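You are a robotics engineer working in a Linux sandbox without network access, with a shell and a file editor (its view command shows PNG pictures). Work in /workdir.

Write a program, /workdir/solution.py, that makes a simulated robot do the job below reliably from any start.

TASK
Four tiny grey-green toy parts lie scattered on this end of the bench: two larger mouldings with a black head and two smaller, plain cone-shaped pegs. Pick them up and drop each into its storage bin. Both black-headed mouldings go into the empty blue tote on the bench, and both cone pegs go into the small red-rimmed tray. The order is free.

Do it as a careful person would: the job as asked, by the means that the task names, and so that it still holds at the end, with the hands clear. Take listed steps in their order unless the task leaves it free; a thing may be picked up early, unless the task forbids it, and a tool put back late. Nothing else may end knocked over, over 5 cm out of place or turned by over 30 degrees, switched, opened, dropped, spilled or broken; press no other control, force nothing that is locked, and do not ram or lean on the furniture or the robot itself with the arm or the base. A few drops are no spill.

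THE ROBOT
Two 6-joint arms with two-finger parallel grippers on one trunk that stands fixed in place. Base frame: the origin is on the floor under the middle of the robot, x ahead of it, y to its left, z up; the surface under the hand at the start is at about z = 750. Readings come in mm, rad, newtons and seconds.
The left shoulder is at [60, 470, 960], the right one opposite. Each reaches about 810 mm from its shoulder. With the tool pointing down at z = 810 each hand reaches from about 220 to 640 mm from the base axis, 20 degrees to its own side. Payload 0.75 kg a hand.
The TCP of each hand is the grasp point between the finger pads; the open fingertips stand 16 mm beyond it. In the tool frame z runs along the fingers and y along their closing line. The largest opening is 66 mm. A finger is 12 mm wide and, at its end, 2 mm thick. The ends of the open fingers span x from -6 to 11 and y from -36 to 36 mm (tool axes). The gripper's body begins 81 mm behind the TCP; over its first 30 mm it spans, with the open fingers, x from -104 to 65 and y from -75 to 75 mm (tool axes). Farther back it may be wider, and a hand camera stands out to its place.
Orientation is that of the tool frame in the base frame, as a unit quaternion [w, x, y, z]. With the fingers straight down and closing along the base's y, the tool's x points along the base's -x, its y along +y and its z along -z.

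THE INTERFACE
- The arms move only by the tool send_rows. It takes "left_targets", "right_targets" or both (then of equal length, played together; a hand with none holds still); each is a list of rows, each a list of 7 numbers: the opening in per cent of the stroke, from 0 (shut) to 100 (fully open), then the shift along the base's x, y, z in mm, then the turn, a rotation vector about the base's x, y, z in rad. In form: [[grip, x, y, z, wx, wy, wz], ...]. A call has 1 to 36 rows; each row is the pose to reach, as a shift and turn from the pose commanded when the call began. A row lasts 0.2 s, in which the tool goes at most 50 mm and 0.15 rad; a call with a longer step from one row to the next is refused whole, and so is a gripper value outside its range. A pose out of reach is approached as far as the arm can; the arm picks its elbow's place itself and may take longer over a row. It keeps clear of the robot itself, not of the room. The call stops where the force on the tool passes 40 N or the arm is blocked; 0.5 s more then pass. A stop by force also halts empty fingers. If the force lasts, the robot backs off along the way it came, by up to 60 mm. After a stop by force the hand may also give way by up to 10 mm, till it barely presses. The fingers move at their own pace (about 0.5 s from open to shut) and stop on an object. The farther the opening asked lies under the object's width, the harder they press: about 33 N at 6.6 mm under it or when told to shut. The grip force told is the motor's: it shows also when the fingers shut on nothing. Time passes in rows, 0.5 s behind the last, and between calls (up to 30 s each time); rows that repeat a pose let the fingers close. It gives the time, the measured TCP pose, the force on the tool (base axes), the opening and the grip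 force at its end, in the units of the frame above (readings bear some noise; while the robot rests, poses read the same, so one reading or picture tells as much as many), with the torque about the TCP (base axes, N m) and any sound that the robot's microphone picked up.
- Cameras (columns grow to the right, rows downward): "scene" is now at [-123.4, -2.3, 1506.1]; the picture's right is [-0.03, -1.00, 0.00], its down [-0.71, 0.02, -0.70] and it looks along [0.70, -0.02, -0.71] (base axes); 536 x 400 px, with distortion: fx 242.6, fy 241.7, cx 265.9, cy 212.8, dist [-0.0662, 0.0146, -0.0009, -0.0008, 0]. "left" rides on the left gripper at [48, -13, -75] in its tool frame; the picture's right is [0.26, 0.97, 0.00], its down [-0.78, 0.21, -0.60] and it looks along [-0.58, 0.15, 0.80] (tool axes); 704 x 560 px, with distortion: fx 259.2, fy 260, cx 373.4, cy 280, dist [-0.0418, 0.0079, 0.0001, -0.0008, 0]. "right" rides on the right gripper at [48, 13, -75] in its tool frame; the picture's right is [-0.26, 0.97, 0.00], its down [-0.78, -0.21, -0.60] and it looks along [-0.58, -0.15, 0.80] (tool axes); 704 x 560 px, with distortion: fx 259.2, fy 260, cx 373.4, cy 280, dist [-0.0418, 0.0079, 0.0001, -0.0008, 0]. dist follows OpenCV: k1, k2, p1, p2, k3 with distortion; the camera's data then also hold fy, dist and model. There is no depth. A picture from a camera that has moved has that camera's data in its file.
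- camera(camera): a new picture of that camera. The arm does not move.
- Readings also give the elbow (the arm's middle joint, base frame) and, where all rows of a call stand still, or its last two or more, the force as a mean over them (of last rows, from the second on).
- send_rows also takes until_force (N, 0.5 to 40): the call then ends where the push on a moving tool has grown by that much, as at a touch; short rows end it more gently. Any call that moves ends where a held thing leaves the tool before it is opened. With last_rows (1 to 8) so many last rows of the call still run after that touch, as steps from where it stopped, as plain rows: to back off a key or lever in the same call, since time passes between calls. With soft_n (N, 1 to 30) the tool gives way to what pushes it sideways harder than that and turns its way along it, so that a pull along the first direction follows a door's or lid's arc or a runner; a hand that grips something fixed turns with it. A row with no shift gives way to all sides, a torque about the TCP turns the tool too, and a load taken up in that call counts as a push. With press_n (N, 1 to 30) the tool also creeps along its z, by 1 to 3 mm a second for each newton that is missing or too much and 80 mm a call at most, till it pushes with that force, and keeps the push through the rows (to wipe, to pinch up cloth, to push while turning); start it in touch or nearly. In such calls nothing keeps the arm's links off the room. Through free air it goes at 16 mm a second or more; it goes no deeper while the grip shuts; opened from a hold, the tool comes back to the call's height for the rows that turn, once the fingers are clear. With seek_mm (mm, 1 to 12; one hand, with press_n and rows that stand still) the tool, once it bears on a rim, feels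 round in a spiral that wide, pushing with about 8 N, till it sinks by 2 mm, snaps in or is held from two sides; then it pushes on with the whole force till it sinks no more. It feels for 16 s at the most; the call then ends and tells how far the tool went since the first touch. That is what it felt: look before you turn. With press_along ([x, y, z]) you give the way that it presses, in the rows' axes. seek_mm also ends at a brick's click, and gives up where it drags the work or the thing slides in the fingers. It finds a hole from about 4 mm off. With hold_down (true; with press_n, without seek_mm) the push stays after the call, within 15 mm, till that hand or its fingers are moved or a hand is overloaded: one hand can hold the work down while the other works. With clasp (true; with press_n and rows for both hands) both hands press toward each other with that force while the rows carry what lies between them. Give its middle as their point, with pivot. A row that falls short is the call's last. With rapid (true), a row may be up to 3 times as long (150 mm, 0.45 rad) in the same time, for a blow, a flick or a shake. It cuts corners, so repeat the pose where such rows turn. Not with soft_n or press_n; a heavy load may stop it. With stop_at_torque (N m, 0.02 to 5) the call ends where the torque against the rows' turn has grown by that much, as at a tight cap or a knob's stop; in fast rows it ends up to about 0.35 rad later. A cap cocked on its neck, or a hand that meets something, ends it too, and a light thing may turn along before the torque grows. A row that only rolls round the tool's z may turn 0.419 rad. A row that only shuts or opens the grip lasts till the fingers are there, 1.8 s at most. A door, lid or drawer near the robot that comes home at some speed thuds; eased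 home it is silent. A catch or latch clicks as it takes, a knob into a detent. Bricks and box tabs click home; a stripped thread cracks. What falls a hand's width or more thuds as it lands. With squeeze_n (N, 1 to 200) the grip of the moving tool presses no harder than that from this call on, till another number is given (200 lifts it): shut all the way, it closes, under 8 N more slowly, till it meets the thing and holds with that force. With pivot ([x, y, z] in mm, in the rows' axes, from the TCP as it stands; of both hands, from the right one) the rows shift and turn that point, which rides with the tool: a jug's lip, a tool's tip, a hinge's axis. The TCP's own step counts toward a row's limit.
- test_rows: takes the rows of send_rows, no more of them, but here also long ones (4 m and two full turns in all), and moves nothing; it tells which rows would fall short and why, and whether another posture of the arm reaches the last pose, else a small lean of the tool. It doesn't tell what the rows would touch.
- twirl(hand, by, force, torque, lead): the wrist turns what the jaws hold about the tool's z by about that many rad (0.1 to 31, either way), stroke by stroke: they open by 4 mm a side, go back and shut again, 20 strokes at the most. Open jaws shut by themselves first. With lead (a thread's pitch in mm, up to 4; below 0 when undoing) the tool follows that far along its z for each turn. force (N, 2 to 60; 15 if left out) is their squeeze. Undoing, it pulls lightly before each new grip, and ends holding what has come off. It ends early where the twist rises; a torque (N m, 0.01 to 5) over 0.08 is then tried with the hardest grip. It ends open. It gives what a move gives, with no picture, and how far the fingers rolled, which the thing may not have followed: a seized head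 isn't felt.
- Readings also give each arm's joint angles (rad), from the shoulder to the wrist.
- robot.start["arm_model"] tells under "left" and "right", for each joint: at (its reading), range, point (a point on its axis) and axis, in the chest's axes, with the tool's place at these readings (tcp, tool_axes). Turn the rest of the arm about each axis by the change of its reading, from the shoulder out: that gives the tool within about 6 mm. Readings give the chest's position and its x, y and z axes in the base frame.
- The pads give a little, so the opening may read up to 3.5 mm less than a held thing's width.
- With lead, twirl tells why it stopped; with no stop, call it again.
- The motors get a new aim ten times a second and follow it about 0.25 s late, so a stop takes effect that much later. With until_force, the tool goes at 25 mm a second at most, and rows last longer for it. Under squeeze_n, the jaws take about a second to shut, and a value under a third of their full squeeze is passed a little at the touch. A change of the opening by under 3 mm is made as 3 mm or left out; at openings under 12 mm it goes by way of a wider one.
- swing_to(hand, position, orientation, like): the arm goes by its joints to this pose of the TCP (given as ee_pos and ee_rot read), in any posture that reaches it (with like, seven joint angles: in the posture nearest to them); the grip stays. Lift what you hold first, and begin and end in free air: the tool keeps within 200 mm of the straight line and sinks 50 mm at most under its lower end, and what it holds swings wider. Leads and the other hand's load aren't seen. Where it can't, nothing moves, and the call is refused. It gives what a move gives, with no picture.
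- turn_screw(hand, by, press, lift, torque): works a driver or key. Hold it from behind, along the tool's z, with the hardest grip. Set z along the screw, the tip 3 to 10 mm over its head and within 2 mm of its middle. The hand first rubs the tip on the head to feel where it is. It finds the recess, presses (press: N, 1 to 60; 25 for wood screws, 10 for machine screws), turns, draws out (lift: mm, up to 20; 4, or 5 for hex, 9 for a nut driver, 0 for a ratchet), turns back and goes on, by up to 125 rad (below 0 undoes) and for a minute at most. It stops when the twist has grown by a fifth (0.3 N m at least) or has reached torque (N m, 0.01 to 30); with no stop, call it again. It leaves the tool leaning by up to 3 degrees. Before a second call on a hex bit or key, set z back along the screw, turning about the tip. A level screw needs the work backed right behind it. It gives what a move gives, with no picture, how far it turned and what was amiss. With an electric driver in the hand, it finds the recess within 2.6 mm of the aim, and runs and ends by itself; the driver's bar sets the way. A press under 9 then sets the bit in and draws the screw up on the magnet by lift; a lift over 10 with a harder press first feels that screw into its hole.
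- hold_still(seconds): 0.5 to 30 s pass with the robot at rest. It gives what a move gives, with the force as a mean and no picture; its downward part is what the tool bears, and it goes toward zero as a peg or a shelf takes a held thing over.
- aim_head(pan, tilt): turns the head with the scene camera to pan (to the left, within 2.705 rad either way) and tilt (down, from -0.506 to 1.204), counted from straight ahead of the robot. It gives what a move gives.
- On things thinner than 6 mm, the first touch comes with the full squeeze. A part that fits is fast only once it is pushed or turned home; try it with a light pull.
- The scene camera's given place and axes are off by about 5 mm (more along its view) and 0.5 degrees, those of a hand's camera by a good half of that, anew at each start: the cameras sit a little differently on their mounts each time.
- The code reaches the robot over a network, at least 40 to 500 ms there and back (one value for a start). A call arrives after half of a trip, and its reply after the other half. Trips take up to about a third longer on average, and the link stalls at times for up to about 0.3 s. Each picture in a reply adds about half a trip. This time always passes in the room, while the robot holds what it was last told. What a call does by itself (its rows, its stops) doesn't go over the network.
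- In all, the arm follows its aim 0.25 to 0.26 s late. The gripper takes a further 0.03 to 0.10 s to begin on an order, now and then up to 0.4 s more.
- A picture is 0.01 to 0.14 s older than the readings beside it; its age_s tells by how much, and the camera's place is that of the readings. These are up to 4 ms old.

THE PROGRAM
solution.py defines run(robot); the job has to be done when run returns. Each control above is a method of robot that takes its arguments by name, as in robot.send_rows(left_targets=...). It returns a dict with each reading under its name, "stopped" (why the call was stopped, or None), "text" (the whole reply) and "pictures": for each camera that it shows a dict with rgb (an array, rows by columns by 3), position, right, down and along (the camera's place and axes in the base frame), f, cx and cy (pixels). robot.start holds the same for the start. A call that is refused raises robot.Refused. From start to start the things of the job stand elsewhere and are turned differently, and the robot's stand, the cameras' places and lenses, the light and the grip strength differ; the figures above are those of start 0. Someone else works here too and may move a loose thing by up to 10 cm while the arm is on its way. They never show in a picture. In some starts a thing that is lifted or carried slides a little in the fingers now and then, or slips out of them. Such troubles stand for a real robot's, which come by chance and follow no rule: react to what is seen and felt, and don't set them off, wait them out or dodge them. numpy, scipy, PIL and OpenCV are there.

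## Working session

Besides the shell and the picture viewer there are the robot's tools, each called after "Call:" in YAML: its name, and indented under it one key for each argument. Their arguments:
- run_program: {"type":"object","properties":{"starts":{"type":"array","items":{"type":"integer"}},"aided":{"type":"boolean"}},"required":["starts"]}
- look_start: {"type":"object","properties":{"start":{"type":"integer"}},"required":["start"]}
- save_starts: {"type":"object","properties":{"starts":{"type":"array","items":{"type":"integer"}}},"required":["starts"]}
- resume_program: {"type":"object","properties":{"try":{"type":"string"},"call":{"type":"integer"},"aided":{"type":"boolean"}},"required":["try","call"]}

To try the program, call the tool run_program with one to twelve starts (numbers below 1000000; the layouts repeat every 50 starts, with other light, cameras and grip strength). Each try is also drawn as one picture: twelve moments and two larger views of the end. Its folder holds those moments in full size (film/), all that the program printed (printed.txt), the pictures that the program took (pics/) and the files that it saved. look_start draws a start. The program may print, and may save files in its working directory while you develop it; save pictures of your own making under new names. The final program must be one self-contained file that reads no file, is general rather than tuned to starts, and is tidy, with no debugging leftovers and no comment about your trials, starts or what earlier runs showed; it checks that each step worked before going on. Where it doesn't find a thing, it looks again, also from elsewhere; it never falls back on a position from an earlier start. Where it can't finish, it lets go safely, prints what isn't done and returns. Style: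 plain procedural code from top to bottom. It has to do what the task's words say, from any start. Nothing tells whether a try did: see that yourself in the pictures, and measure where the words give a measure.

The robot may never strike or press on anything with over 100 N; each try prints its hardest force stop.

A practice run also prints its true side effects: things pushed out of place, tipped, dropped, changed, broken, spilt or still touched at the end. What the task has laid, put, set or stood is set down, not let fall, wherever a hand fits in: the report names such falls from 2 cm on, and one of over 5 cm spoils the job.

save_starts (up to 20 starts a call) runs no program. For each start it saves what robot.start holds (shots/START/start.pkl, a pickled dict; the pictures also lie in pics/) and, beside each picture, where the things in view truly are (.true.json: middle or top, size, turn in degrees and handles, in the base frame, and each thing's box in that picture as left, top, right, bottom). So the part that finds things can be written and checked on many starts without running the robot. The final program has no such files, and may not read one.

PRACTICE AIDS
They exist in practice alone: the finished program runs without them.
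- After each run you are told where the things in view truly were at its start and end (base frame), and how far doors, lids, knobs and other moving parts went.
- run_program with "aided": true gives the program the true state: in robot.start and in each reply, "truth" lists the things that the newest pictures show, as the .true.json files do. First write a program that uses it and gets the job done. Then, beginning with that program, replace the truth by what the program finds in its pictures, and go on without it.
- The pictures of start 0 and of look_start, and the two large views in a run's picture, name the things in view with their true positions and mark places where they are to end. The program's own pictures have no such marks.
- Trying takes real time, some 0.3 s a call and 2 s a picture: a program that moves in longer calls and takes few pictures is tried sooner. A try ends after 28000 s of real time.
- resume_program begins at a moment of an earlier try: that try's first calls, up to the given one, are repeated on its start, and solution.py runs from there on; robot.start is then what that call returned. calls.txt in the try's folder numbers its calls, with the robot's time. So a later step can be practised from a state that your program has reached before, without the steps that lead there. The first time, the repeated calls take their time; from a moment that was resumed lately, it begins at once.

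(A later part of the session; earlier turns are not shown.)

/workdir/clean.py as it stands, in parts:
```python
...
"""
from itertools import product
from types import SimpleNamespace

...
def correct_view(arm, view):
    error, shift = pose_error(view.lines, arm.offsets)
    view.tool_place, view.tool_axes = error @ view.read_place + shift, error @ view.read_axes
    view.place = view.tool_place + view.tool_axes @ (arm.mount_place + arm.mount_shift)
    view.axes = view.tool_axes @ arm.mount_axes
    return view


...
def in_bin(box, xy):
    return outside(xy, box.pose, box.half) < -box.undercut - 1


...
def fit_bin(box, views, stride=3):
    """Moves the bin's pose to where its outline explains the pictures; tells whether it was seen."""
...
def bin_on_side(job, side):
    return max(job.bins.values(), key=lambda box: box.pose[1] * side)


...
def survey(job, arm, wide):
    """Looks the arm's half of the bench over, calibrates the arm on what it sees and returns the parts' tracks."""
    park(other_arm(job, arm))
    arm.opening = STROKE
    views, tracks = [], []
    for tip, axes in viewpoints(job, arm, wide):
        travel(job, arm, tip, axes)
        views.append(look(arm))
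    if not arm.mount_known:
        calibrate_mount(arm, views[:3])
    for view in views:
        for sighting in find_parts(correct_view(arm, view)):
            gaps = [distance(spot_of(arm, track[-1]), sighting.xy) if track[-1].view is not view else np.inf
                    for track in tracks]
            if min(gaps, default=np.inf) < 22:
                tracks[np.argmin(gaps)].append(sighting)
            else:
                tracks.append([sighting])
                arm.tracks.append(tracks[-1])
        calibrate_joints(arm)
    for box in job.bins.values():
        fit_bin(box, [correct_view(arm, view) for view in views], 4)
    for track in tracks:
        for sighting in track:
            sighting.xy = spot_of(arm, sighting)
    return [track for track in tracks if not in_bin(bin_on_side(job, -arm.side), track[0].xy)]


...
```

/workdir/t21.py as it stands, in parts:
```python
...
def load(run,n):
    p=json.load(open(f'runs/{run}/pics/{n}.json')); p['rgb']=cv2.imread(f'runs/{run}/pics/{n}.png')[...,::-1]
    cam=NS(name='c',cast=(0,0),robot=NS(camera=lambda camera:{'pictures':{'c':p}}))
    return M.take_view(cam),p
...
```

View /workdir/e1.png

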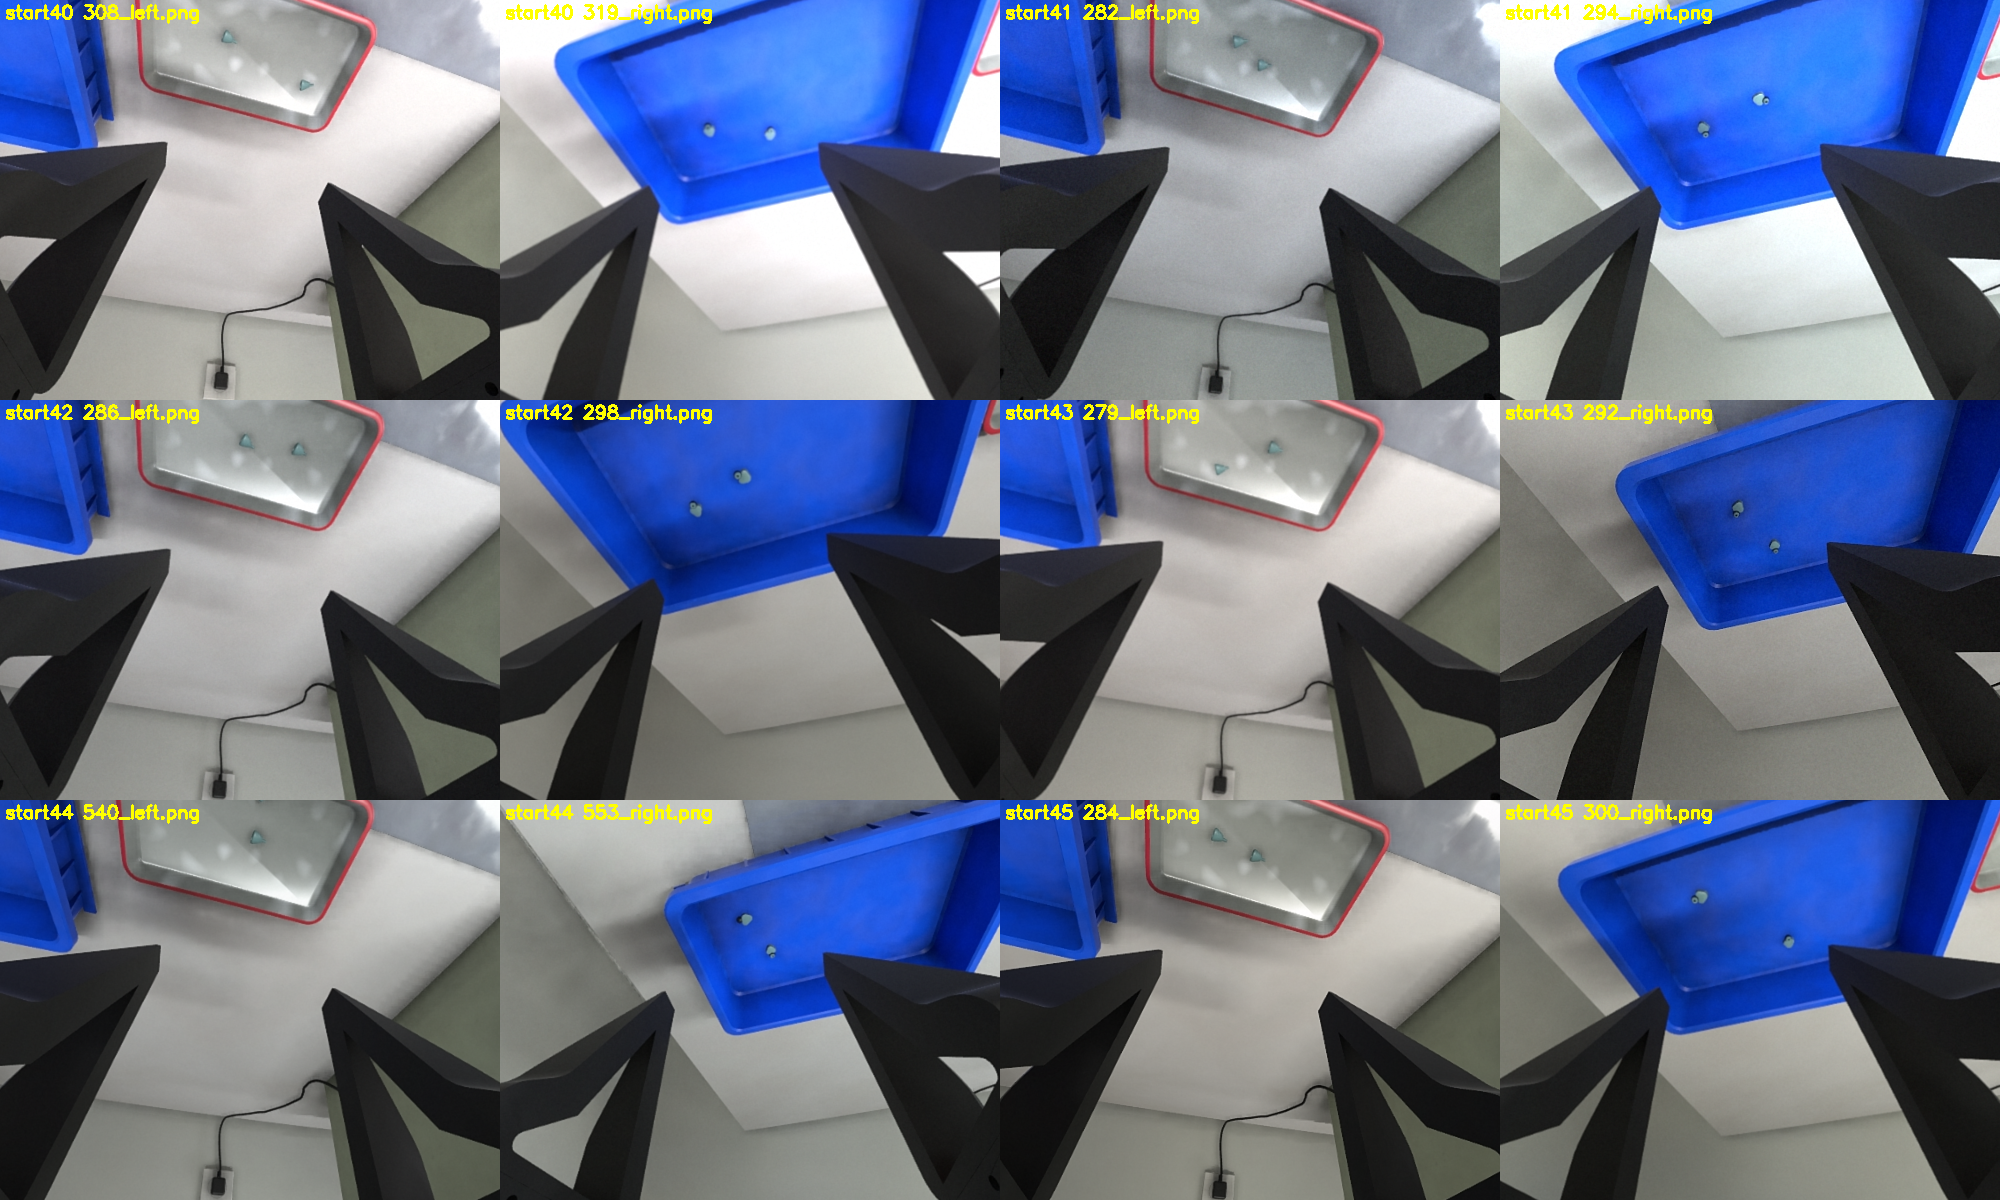

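View /workdir/e2.png

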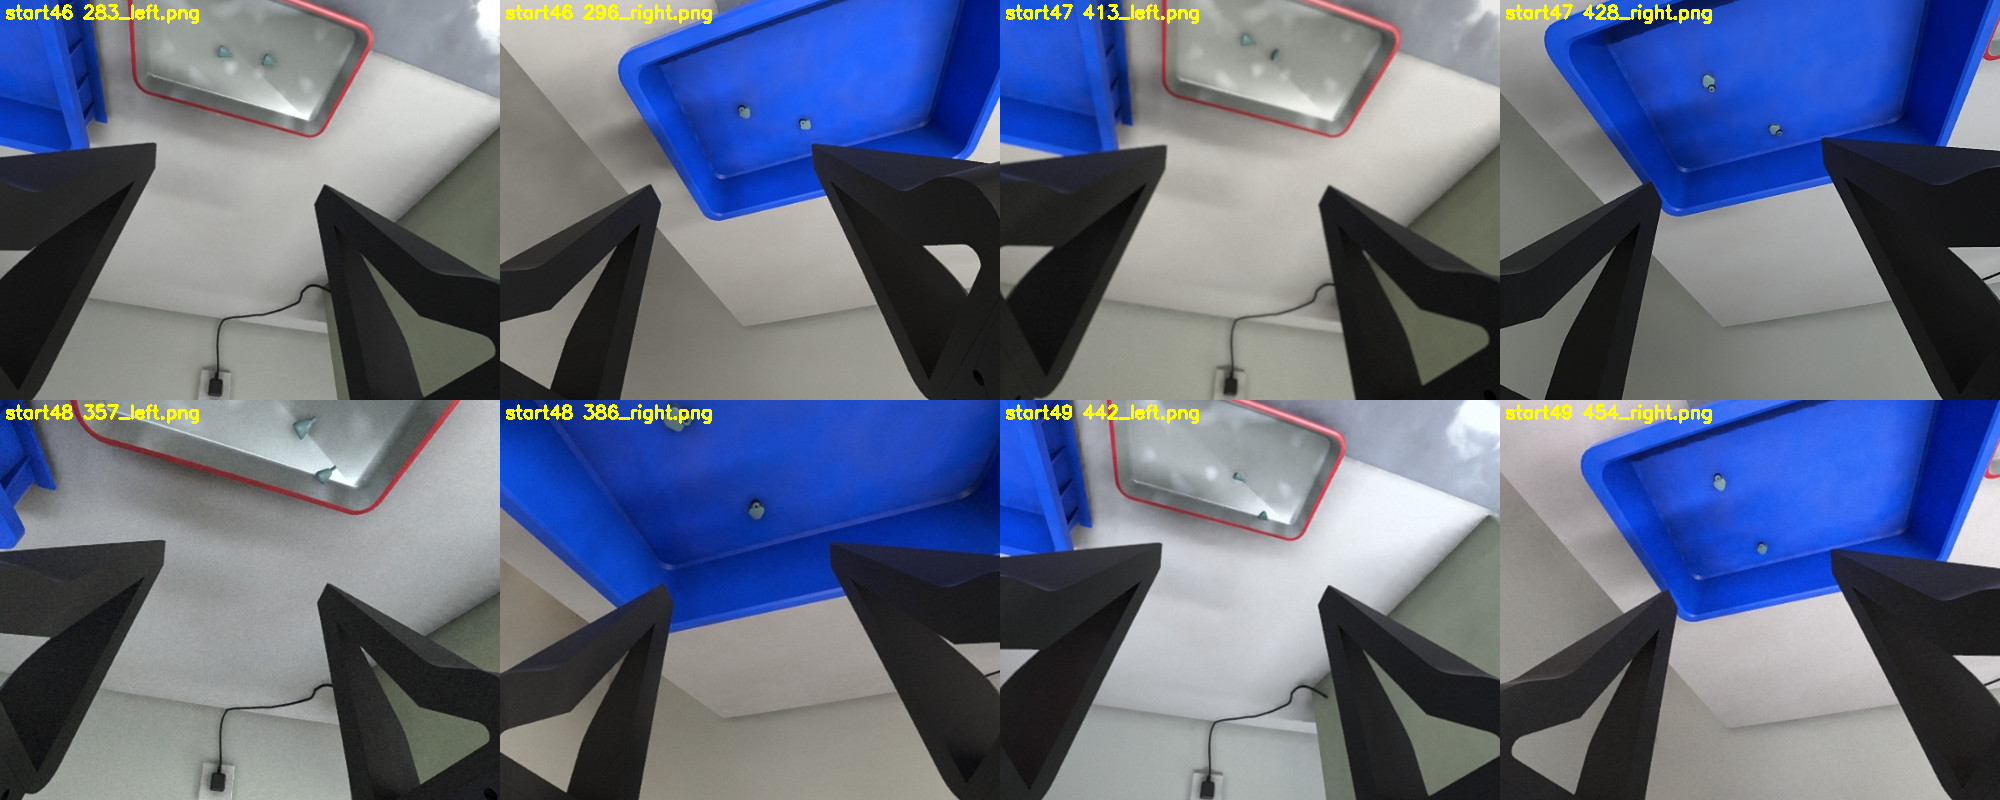

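```bash
cd /workdir; head -c 1500 runs/038_start49/calls.txt; echo; grep -n . runs/038_start49/calls.txt | sed -n 25,150p | cut -c1-170 | awk 'NR%1==0' | head -10; ls runs/038_start49/pics | grep png | head -60 | tr '\n' ' '; echo;  ls runs/038_start48/pics | grep png | head -60 | tr '\n' ' '; cat runs/038_start49/pics/000_left.json | head -c 900
```

```text
1 2.6 s send_rows
2 5.9 s send_rows
3 6.1 s camera
4 10.4 s send_rows
5 10.6 s camera
6 13.0 s send_rows
7 13.2 s camera
8 16.6 s send_rows
9 17.9 s send_rows
10 18.0 s camera
11 20.7 s send_rows
12 20.9 s camera
13 26.6 s send_rows
14 29.6 s send_rows
15 29.9 s camera
16 32.3 s send_rows
17 32.5 s camera
18 35.9 s send_rows
19 36.1 s camera
20 38.7 s send_rows
21 40.0 s send_rows
22 41.3 s send_rows
23 41.5 s camera
24 46.8 s send_rows
25 48.1 s send_rows
26 48.3 s test_rows
27 49.0 s test_rows
28 49.2 s test_rows
29 51.9 s send_rows
30 52.1 s camera
31 52.4 s camera
32 53.8 s test_rows
33 55.7 s send_rows
34 55.9 s camera
35 58.1 s send_rows
36 58.3 s camera
37 60.1 s send_rows
38 60.3 s camera
39 61.9 s send_rows
40 63.2 s send_rows
41 64.5 s send_rows
42 65.8 s send_rows
43 67.1 s send_rows
44 68.4 s send_rows
45 69.7 s send_rows
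46 71.0 s send_rows
47 72.3 s send_rows
48 73.6 s send_rows
49 75.0 s send_rows
50 75.1 s camera
51 76.8 s send_rows
52 78.1 s send_rows
53 79.4 s send_rows
54 80.7 s send_rows
55 82.0 s send_rows
56 83.3 s send_rows
57 84.6 s send_rows
58 86.6 s send_rows
59 88.5 s send_rows
60 89.1 s test_rows
61 90.8 s send_rows
62 93.1 s send_rows
63 93.7 s test_rows
64 95.4 s send_rows
65 96.9 s send_rows
66 99.0 s send_rows
67 100.3 s send_rows
68 100.5 s camera
69 100.8 s camera
70 103.4 s send_rows
71 105.1 s send_rows
72 106.6 s send_rows
73 107.9 s send_rows
74 110.6 s send_rows
75 112.3 s send_rows
76 112.5 s camera
77 114.1 s send_rows
78 115.6 s send
25:25 48.1 s send_rows
26:26 48.3 s test_rows
27:27 49.0 s test_rows
28:28 49.2 s test_rows
29:29 51.9 s send_rows
30:30 52.1 s camera
31:31 52.4 s camera
32:32 53.8 s test_rows
33:33 55.7 s send_rows
34:34 55.9 s camera
000_left.png 000_right.png 000_scene.png 004_scene.png 006_left.png 009_left.png 012_left.png 015_left.png 019_right.png 022_right.png 024_right.png 029_right.png 038_left.png 039_scene.png 042_left.png 045_left.png 047_left.png 062_left.png 084_left.png 085_scene.png 094_left.png 100_scene.png 102_left.png 105_left.png 108_left.png 112_left.png 117_right.png 119_right.png 122_right.png 125_right.png 134_left.png 135_scene.png 138_left.png 139_scene.png 142_left.png 144_left.png 146_left.png 162_left.png 187_left.png 188_scene.png 195_left.png 206_right.png 207_scene.png 210_right.png 212_right.png 214_right.png 235_right.png 244_right.png 245_scene.png 252_right.png 263_right.png 264_scene.png 267_right.png 269_right.png 271_right.png 289_right.png 298_right.png 299_scene.png 306_right.png 310_scene.png 
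000_left.png 000_right.png 000_scene.png 004_scene.png 006_left.png 009_left.png 011_left.png 014_left.png 019_right.png 022_right.png 024_right.png 027_right.png 037_left.png 038_scene.png 041_left.png 044_left.png 046_left.png 061_left.png 086_left.png 087_scene.png 096_left.png 106_left.png 107_scene.png 110_left.png 111_scene.png 114_left.png 116_left.png 119_left.png 132_left.png 159_left.png 160_scene.png 168_left.png 173_scene.png 176_left.png 178_left.png 182_left.png 185_left.png 190_right.png 192_right.png 194_right.png 197_right.png 207_right.png 208_scene.png 211_right.png 213_right.png 215_right.png 228_right.png 240_right.png 241_scene.png 248_right.png 259_right.png 260_scene.png 263_right.png 265_right.png 267_right.png 282_right.png 291_right.png 292_scene.png 299_right.png 304_scene.png {"position": [270.2, 142.3, 1111.2], "right": [-0.2535, 0.9673, 0.0091], "down": [0.7812, 0.1992, 0.5917], "along": [0.5704, 0.1571, -0.8061], "f": 259.2, "cx": 373.4, "cy": 280.0, "fy": 260.0, "dist": [-0.0418, 0.0079, 0.0001, -0.0008, 0], "model": "radial", "age_s": 0.029}
```

```bash
cd /workdir; python3 - <<'E'
import cv2,numpy as np,json
rows=[]
for run,ns in (('038_start49',['062','084','094','112']),('038_start48',['132','159','168','185'])):
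    T=[]
    for n in ns:
        f=f'runs/{run}/pics/{n}_left'
        p=json.load(open(f+'.json')); im=cv2.imread(f+'.png')[20:420,130:630].copy()
        print(run,n,p['position'],p['along'])
        cv2.putText(im,run[-7:]+' '+n,(5,18),0,0.6,(0,255,255),2); T.append(im)
    rows.append(np.hstack(T))
cv2.imwrite('v.png',np.vstack(rows))
E
sed -n 60,80p runs/038_start49/calls.txt; sed -n 120,140p runs/038_start48/calls.txt
```

```text
038_start49 062 [315.8, 207.0, 848.9] [0.5684, -0.0608, -0.8205]
038_start49 084 [484.9, 170.1, 894.1] [0.7953, -0.0558, -0.6035]
038_start49 094 [487.1, 172.6, 933.7] [0.7868, -0.0523, -0.615]
038_start49 112 [462.8, 167.0, 1031.7] [0.7288, 0.1347, -0.6713]
038_start48 132 [370.4, 167.7, 843.9] [0.0398, -0.625, -0.7797]
038_start48 159 [486.5, 146.5, 893.8] [0.8202, -0.0592, -0.569]
038_start48 168 [485.7, 150.8, 928.3] [0.8152, -0.0611, -0.5759]
038_start48 185 [453.5, 147.4, 1030.2] [0.7582, 0.1431, -0.6361]
60 89.1 s test_rows
61 90.8 s send_rows
62 93.1 s send_rows
63 93.7 s test_rows
64 95.4 s send_rows
65 96.9 s send_rows
66 99.0 s send_rows
67 100.3 s send_rows
68 100.5 s camera
69 100.8 s camera
70 103.4 s send_rows
71 105.1 s send_rows
72 106.6 s send_rows
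73 107.9 s send_rows
74 110.6 s send_rows
75 112.3 s send_rows
76 112.5 s camera
77 114.1 s send_rows
78 115.6 s send_rows
79 119.3 s send_rows
80 120.6 s send_rows
120 165.3 s send_rows
121 166.6 s send_rows
122 168.5 s send_rows
123 170.4 s send_rows
124 170.9 s test_rows
125 172.7 s send_rows
126 174.7 s send_rows
127 175.4 s test_rows
128 176.9 s send_rows
129 178.2 s send_rows
130 179.5 s send_rows
131 183.6 s send_rows
132 184.8 s send_rows
133 185.0 s camera
134 185.3 s camera
135 187.8 s send_rows
136 189.3 s send_rows
137 190.8 s send_rows
138 192.3 s send_rows
139 194.9 s send_rows
140 196.6 s send_rows
```

View /workdir/v.png

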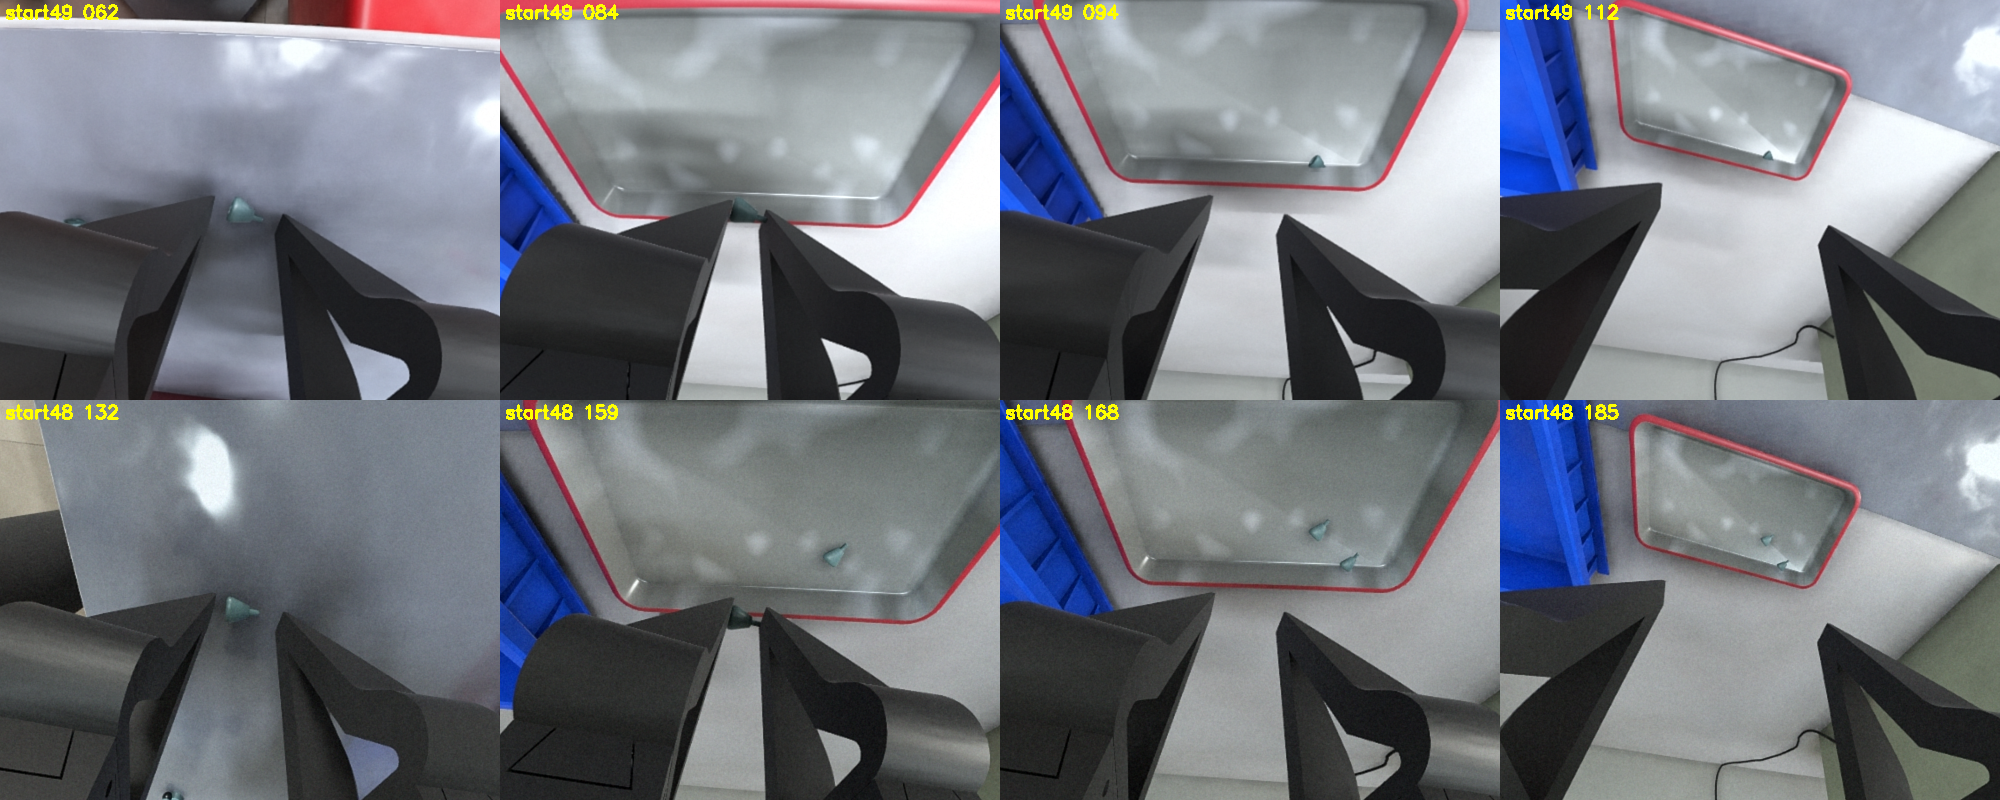

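```bash
cd /workdir; cat > shifts.py <<'E'
import pickle,glob,sys,numpy as np
for run in sorted(glob.glob('runs/03[1-7]_*')):
    try: log=pickle.load(open(run+'/log.pkl','rb'))
    except Exception: continue
    last={}
    for i,(n,k,r) in enumerate(log):
        t=r.get('truth')
        if not t or not (n in('camera','start')): continue
        if isinstance(t,dict): t=t.get('things',t)
        for th in t:
            nm=th.get('name','')
            if 'tote' in nm or 'tray' in nm:
                if 'goal' in nm: continue
                p=np.r_[th['middle'],th.get('turn',th.get('turned',0))]
                if nm in last and np.abs(p-last[nm][1]).max()>0.6: print(run,nm,last[nm][0],'->',i,(p-last[nm][1]).round(1))
                last[nm]=(i,p)
E
python3 -c "
import pickle
log=pickle.load(open('/workdir/runs/037_start200/log.pkl','rb')); print(log[0][2].get('truth'))" | cut -c1-900; python3 shifts.py
```

```text
[{'name': 'black-headed moulding', 'centre': [416.0, 101.0, 757.0], 'size': [18.0, 13.0, 7.0], 'yaw': -11.0, 'tilt': 0, 'foot_top_z': [753.0, 760.0]}, {'name': 'empty blue tote', 'centre': [526.0, -79.0, 786.0], 'size': [310.0, 200.0, 68.0], 'yaw': -90.0, 'tilt': 1, 'foot_top_z': [750.0, 822.0]}, {'name': 'black-headed moulding', 'centre': [385.0, -114.0, 757.0], 'size': [18.0, 13.0, 7.0], 'yaw': -48.0, 'tilt': 0, 'foot_top_z': [753.0, 760.0]}, {'name': 'cone peg', 'centre': [323.0, 180.0, 755.0], 'size': [11.0, 6.0, 13.0], 'yaw': -90.0, 'tilt': 82, 'foot_top_z': [751.0, 759.0]}, {'name': 'small red tray', 'centre': [501.0, 212.0, 763.0], 'size': [200.0, 110.0, 22.0], 'yaw': -90.0, 'tilt': 2, 'foot_top_z': [750.0, 776.0]}, {'name': 'cone peg', 'centre': [308.0, 254.0, 755.0], 'size': [11.0, 6.0, 13.0], 'yaw': -20.0, 'tilt': 82, 'foot_top_z': [751.0, 759.0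]}, {'name': 'red stop button of Traceback (most recent call last):
  File "/workdir/shifts.py", line 14, in <module>
    p=np.r_[th['middle'],th.get('turn',th.get('turned',0))]
            ~~^^^^^^^^^^
KeyError: 'middle'
```

```bash
cd /workdir; sed -i "s/th\['middle'\],th.get('turn',th.get('turned',0))/th['centre'],th['yaw']/" shifts.py; sed -i "s#runs/03\[1-7\]_\*#runs/0[23]*_*#" shifts.py; python3 shifts.py | head -70
```

```text
runs/024_start66 empty blue tote 157 -> 169 [9. 2. 0. 2.]
runs/024_start66 empty blue tote 187 -> 203 [3. 1. 0. 0.]
runs/024_start66 empty blue tote 217 -> 229 [7. 2. 0. 2.]
runs/024_start66 empty blue tote 274 -> 286 [10.  1.  0. -1.]
runs/024_start66 small red tray 593 -> 608 [-2.  2.  0.  0.]
runs/024_start66 small red tray 608 -> 619 [-100.   76.    1.   97.]
runs/024_start66 small red tray 620 -> 631 [-22.  13.   0.   6.]
runs/024_start75 empty blue tote 97 -> 109 [1. 0. 0. 0.]
runs/024_start75 empty blue tote 142 -> 154 [4. 1. 0. 0.]
runs/024_start75 empty blue tote 188 -> 200 [11.  0.  0.  0.]
runs/024_start75 empty blue tote 236 -> 248 [15.  1. -2.  0.]
runs/024_start75 empty blue tote 283 -> 290 [-1.  0.  0. -1.]
runs/024_start75 small red tray 351 -> 365 [1. 0. 0. 0.]
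runs/024_start75 small red tray 459 -> 470 [ 2.  1.  0. -1.]
runs/024_start75 small red tray 528 -> 530 [ 3. -1.  1. -1.]
runs/024_start75 small red tray 530 -> 545 [24.  2. -3.  2.]
runs/024_start75 small red tray 590 -> 604 [ 1. -1.  0.  0.]
runs/024_start75 small red tray 604 -> 624 [-2.  4.  0.  0.]
runs/031_start58 small red tray 63 -> 70 [-2.  2.  0.  0.]
runs/031_start62 small red tray 60 -> 67 [-1.  1.  0.  0.]
runs/033_start157 small red tray 69 -> 76 [ 0. -1.  0.  0.]
runs/034_start183 small red tray 68 -> 75 [ 0. -1.  0.  0.]
runs/034_start186 small red tray 169 -> 176 [ 0. -1.  0.  0.]
runs/037_start200 empty blue tote 151 -> 171 [ 1.  0.  0. -1.]
```

```bash
cd /workdir; cat build.sh; cat shim.py; cp clean.py final_v20.py; cp main.py main_v20.py; grep -n "fit_bin(box, \[correct_view" -B3 -A8 main.py; sed -n 255,285p runs/038_start49/calls.txt | tr '\n' ';'
```

```text
grep -v -E '^\s*dbg\(' main.py > clean.py
python3 - <<'P'
import ast
src=open('/workdir/clean.py').read(); tree=ast.parse(src)
for i,l in enumerate(src.split('\n'),1):
    if len(l)>120: print('long',i,len(l),l.strip()[:70])
names=[n.id for n in ast.walk(tree) if isinstance(n,ast.Name) and isinstance(n.ctx,ast.Load)]
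for n in tree.body:
    if isinstance(n,ast.FunctionDef) and n.name not in names: print('unused fn',n.name)
    if isinstance(n,ast.Assign):
        for t in ast.walk(n.targets[0]):
            if isinstance(t,ast.Name) and t.id not in names: print('unused const',t.id)
for f in [n for n in tree.body if isinstance(n,ast.FunctionDef)]:
    ld={n.id for n in ast.walk(f) if isinstance(n,ast.Name) and isinstance(n.ctx,ast.Load)}
    for n in ast.walk(f):
        if isinstance(n,ast.Name) and isinstance(n.ctx,ast.Store) and n.id not in ld and n.id!='_': print('unused var',f.name,n.id)
        if isinstance(n,ast.arg) and n.arg not in ld: print('unused arg',f.name,n.arg)
print(len(src.split('\n')),'lines; dbg left:',src.count('dbg'))
P


_run2 = run
def run(robot):
    if "left" not in robot.start.get("pictures", {}) or "arm_model" not in robot.start:
        class R:
            Refused = robot.Refused
            def __getattr__(s, n): return getattr(robot, n)
        r = R(); st = dict(robot.start); st.setdefault("arm_model", {'left': {'at': [0.87633, 0.13753, 0.0, 1.33029, 0.00105, 1.68669, 0.87476], 'range': [[-3.05433, 3.05433], [-1.81514, 1.22173], [0.0, 0.0], [0.03491, 3.10669], [-3.05433, 3.05433], [-1.8326, 2.19911], [-3.05433, 3.05433]], 'point': [[60.0, 470.0, -48.0], [60.0, 470.0, 0.0], [60.0, 470.0, 0.0], [124.1, 393.1, 289.0], [251.4, 240.2, 309.6], [315.0, 163.8, 319.9], [314.1, 164.8, 215.1]], 'axis': [[0.0, 0.0, -1.0], [0.7684, 0.64, 0.0], [0.0, 0.0, 0.0], [0.7684, 0.64, 0.0], [-0.6366, 0.7643, -0.1028], [0.7685, 0.6399, -0.001], [0.0091, -0.0093, 0.9999]], 'slides': [False, False, False, False, False, False, False], 'tcp': [313.3, 165.6, 120.1], 'tool_axes': [[-1.0, 0.0009, 0.0083], [0.001, 1.0, 0.0093], [-0.0083, 0.0093, -0.9999]]}, 'right': {'at': [0.96185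, 0.58556, 0.0, 0.79674, 0.0007, 1.77448, 0.95958], 'range': [[-3.05433, 3.05433], [-1.81514, 1.22173], [0.0, 0.0], [0.03491, 3.10669], [-3.05433, 3.05433], [-1.8326, 2.19911], [-3.05433, 3.05433]], 'point': [[60.0, -470.0, -48.1], [60.0, -470.0, 0.0], [60.0, -470.0, 0.0], [183.2, -293.3, 217.1], [295.6, -132.1, 254.6], [351.8, -51.6, 273.3], [350.8, -52.8, 168.6]], 'axis': [[0.0, 0.0, 1.0], [-0.8202, 0.572, 0.0], [0.0, 0.0, 0.0], [-0.8202, 0.572, 0.0], [0.5619, 0.8057, 0.1874], [-0.8203, 0.5719, 0.0008], [-0.0093, -0.012, -0.9999]], 'slides': [False, False, False, False, False, False, False], 'tcp': [350.0, -54.0, 73.6], 'tool_axes': [[-1.0, -0.0015, 0.0085], [-0.0016, 0.9999, -0.012], [-0.0085, -0.012, -0.9999]]}})
        st["pictures"] = {c: robot.camera(camera=c)["pictures"][c] for c in ("left", "right")}
        r.start = st
        return _run2(r)
    return _run2(robot)
725-                arm.tracks.append(tracks[-1])
726-        calibrate_joints(arm)
727-    for box in job.bins.values():
728:        fit_bin(box, [correct_view(arm, view) for view in views], 4)
729-    for track in tracks:
730-        for sighting in track:
731-            sighting.xy = spot_of(arm, sighting)
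732-    return [track for track in tracks if not in_bin(bin_on_side(job, -arm.side), track[0].xy)]
733-
734-
735-def new_part(job, sightings):
736-    """A part as these sightings show it. Lying in a bin counts a little for being of that bin's kind."""
255 365.7 s send_rows;256 367.6 s send_rows;257 368.2 s test_rows;258 368.7 s test_rows;259 371.6 s send_rows;260 375.3 s send_rows;261 376.6 s send_rows;262 376.8 s camera;263 377.1 s camera;264 380.3 s send_rows;265 382.0 s send_rows;266 383.5 s send_rows;267 385.2 s send_rows;268 387.9 s send_rows;269 389.6 s send_rows;270 389.8 s camera;271 391.6 s send_rows;272 395.3 s send_rows;273 396.6 s send_rows;274 396.7 s camera;275 400.9 s send_rows;276 401.1 s camera;277 403.5 s send_rows;278 403.7 s camera;279 407.1 s send_rows;280 408.4 s send_rows;281 408.6 s camera;282 411.1 s send_rows;283 412.4 s send_rows;284 412.6 s camera;285 418.2 s send_rows;
```

```bash
cd /workdir; cat main.py rec.py shim.py > solution.py
```

```text
(no output)
```

Call:
resume_program:
  try: "038_start49"
  call: 273

```text
start 49: the program ran to its end; ended at 436 s after 23 calls; force stops 0; side effects: none; picture: runs/039_start49/film.png
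truly, at the start (base frame, mm): black-headed moulding middle [355.0, 8.0, 757.0], turned -168.0 degrees; empty blue tote middle [576.0, -129.0, 786.0], turned -90.0 degrees; black-headed moulding middle [393.0, -38.0, 757.0], turned -108.0 degrees; cone peg middle [373.0, 130.0, 755.0], turned -90.0 degrees; small red tray middle [551.0, 162.0, 763.0], turned -90.0 degrees; cone peg middle [358.0, 204.0, 755.0], turned -20.0 degrees; red stop button of the right fume booth middle [508.0, 498.0, 985.0], slid to -0.0 (shut 0.0, open 4.0); green start button of the right fume booth middle [508.0, 504.0, 898.0], slid to -0.0 (shut 0.0, open 4.0); fan speed knob of the right fume booth middle [505.0, 498.0, 820.0], turned to 0.0 degrees (shut 0.0, open 120.0)
truly, at the end (base frame, mm): black-headed moulding middle [633.0, -168.0, 758.0], turned -179.0 degrees; empty blue tote middle [576.0, -129.0, 786.0], turned -90.0 degrees; cone peg middle [561.0, 181.0, 758.0], turned -31.0 degrees; small red tray middle [551.0, 162.0, 763.0], turned -90.0 degrees; cone peg middle [594.0, 217.0, 756.0], turned -30.0 degrees; fan speed knob of the right fume booth middle [505.0, 498.0, 820.0], turned to 0.0 degrees (shut 0.0, open 120.0); steel paint mask with 4 windows middle [475.0, 660.0, 759.0], turned -90.0 degrees
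truly, parts that move: red stop button of the right fume booth slides from 0 (shut) to 4 (open) mm: -0 at the start, -0 to -0 on the way, -0 at the end; green start button of the right fume booth slides from 0 (shut) to 4 (open) mm: -0 at the start, -0 to -0 on the way, -0 at the end; fan speed knob of the right fume booth turns from 0 (shut) to 120 (open) degrees: 0 at the start, 0 to 0 on the way, 0 at the end
Done: 2 of 2 mouldings seen in the tote.
Done: 2 of 2 pegs seen in the tray.
```

```bash
cd /workdir; cat runs/039_start49/trace.txt | cut -c1-150; grep -h "bin tray" runs/03[1-47]_*/trace.txt | head -0; python3 - <<'E'
# how far apart do the two arms put each bin at the end of a stock-take?
import glob,re,numpy as np
D={'tray':[],'tote':[]}
for f in sorted(glob.glob('/workdir/runs/03[1-47]_*/trace.txt')):
    L=open(f).read().split('\n')
    for i,l in enumerate(L):
        if ' PART ' in l and ' PART ' not in L[i-1]:
            for m in L[i-2:i]:
                w=re.findall(r'\[([^\]]*)\]',m)
                if ' bin ' in m and len(w)==2:
                    a,b=[np.array(x.split(),float) for x in w]; D[m.split()[2]].append(a-b)
for k,v in D.items():
    v=np.array(v); print(k,len(v),v.mean(0).round(1),v.std(0).round(1),np.abs(v).max(0))
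E
```

```text
  3    bin tote [ 579.6 -118.3    0.3] from [ 551.8 -117.7    0. ] wrong 0.00 n 5397
  3    bin tray [556.6 171.    0.1] from [512.6 183.8   0. ] wrong 0.00 n 362
 11 mount left [ 0.5  1.  -0.8] [-0.2  0.7  0.2 -0.7]
 11    blob [586.5 208.2] d 385 m 0.89 196 p 0.97 56 s 0.95 4 
 11    blob [556.8 172.1] d 364 m 0.82 106 p 0.93 80 s 0.85 176 
 11    blob [556.4 174.6] d 300 m 0.73 254 p 0.89 80 s 0.84 2 
 11    blob [585.8 209.7] d 328 m 0.81 226 p 0.95 60 s 0.91 38 
 11 joints left [-0.   0.2  0.1 -0.   0.3  0.4] 4 0.11
 11    blob [556.1 182.3] d 297 m 0.79 122 p 0.97 90 s 0.84 176 
 11    blob [584.4 215.6] d 314 m 0.84 162 p 0.98 324 s 0.87 172 
 11 joints left [-0.   0.3  0.2 -1.6  0.4 -0.1] 6 0.21
 11    blob [559.  180.8] d 292 m 0.76 86 p 0.90 70 s 0.90 170 
 11    blob [592.1 214.8] d 306 m 0.79 196 p 0.95 310 s 0.94 8 
 11 joints left [-0.   0.3  0.1 -1.6  0.1 -1. ] 8 0.27
 11    bin tote [ 576.8 -130.3    0.3] from [ 579.6 -118.3    0.3] wrong 0.00 n 4529
 11    bin tray [550.4 162.9   0.4] from [556.6 171.    0.1] wrong 0.00 n 719
 20 mount right [ 2.9 -3.4 -2.5] [-0.1 -0.2  0.   0.2]
 20    blob [ 543.8 -189.8] d 368 m 1.00 182 p 0.96 356 s 0.94 156 
 20    blob [ 547.3 -189.2] d 296 m 0.99 180 p 0.94 176 s 0.91 4 
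 20    blob [ 636.5 -164.9] d 358 m 0.99 186 p 0.97 160 s 0.94 16 
 20 joints right [-0.   0.1  0.1 -0.9 -0.2 -0.8] 2 0.15
 20 joints right [-0.   0.1  0.1 -0.9 -0.2 -0.8] 2 0.15
 20    blob [ 549.2 -192.2] d 292 m 1.00 182 p 0.92 184 s 0.82 158 
 20    blob [ 638. -166.] d 332 m 0.99 184 p 0.95 182 s 0.92 -2 
 20 joints right [-0.   0.3  0.2 -0.7  0.1 -0.6] 5 0.12
 20    bin tote [ 572.3 -129.    -0.1] from [ 576.8 -130.3    0.3] wrong 0.01 n 9424
 20    bin tray [549.3 160.8   0.3] from [550.4 162.9   0.4] wrong 0.03 n 90
 20 PART peg [561.2 179.9] 170 lead -0.24 stored
 20 PART peg [594.9 213.5] 310 lead -0.21 stored
 20 PART moulding [ 630.4 -167.8] 184 lead 0.12 stored
 20 PART moulding [ 543.5 -193.4] 182 lead 0.14 stored
 21 !! Done: 2 of 2 mouldings seen in the tote.
 21 !! Done: 2 of 2 pegs seen in the tray.
 21 cpu 6
tray 101 [-1.  -3.4 -0. ] [5.5 5.5 0.2] [15.4 13.6  0.6]
tote 125 [ 0.1 -0.2  0.1] [7.6 9.1 0.8] [21.7 22.9  2.1]
```

```bash
cd /workdir; python3 - <<'E'
s=open('main.py').read()
s=s.replace('''from itertools import product
''','''from copy import copy
from itertools import product
''',1)
s=s.replace('''    """Looks the arm's half of the bench over, calibrates the arm on what it sees and returns the parts' tracks."""
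''','''    """Looks the arm's half of the bench over, calibrates the arm on what it sees and returns the parts' tracks.

    The far bin's place and its contents are left to the other arm, which sees them better.
    """
''',1)
s=s.replace('''    for box in job.bins.values():
        fit_bin(box, [correct_view(arm, view) for view in views], 4)
''','''    near_bin, far_bin = bin_on_side(job, arm.side), copy(bin_on_side(job, -arm.side))
    for box in (near_bin, far_bin):
        fit_bin(box, [correct_view(arm, view) for view in views], 4)
''',1)
s=s.replace('''if not in_bin(bin_on_side(job, -arm.side), track[0].xy)]''','''if not in_bin(far_bin, track[0].xy)]''',1)
open('main.py','w').write(s)
E
bash build.sh; cp clean.py solution.py; diff final_v20.py solution.py; ls runs | sed 's/.*start//' | sort -n | uniq | tr '\n' ' '
```

```text
unused fn run
1046 lines; dbg left: 0
7a8
> from copy import copy
704c705,708
<     """Looks the arm's half of the bench over, calibrates the arm on what it sees and returns the parts' tracks."""
---
>     """Looks the arm's half of the bench over, calibrates the arm on what it sees and returns the parts' tracks.
> 
>     The far bin's place and its contents are left to the other arm, which sees them better.
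>     """
723c727,728
<     for box in job.bins.values():
---
>     near_bin, far_bin = bin_on_side(job, arm.side), copy(bin_on_side(job, -arm.side))
>     for box in (near_bin, far_bin):
728c733
<     return [track for track in tracks if not in_bin(bin_on_side(job, -arm.side), track[0].xy)]
---
>     return [track for track in tracks if not in_bin(far_bin, track[0].xy)]
0 3 4 5 10 15 17 21 23 40 41 42 43 44 45 46 47 48 49 51 52 53 54 55 56 58 59 60 61 62 63 64 65 66 67 68 69 70 71 72 73 74 75 76 77 78 80 81 82 84 88 100 107 111 113 117 120 126 129 135 137 154 156 157 161 163 166 167 169 170 172 173 176 179 182 183 184 185 186 187 188 189 200 204 211 219 222 234 239 250 272 
```

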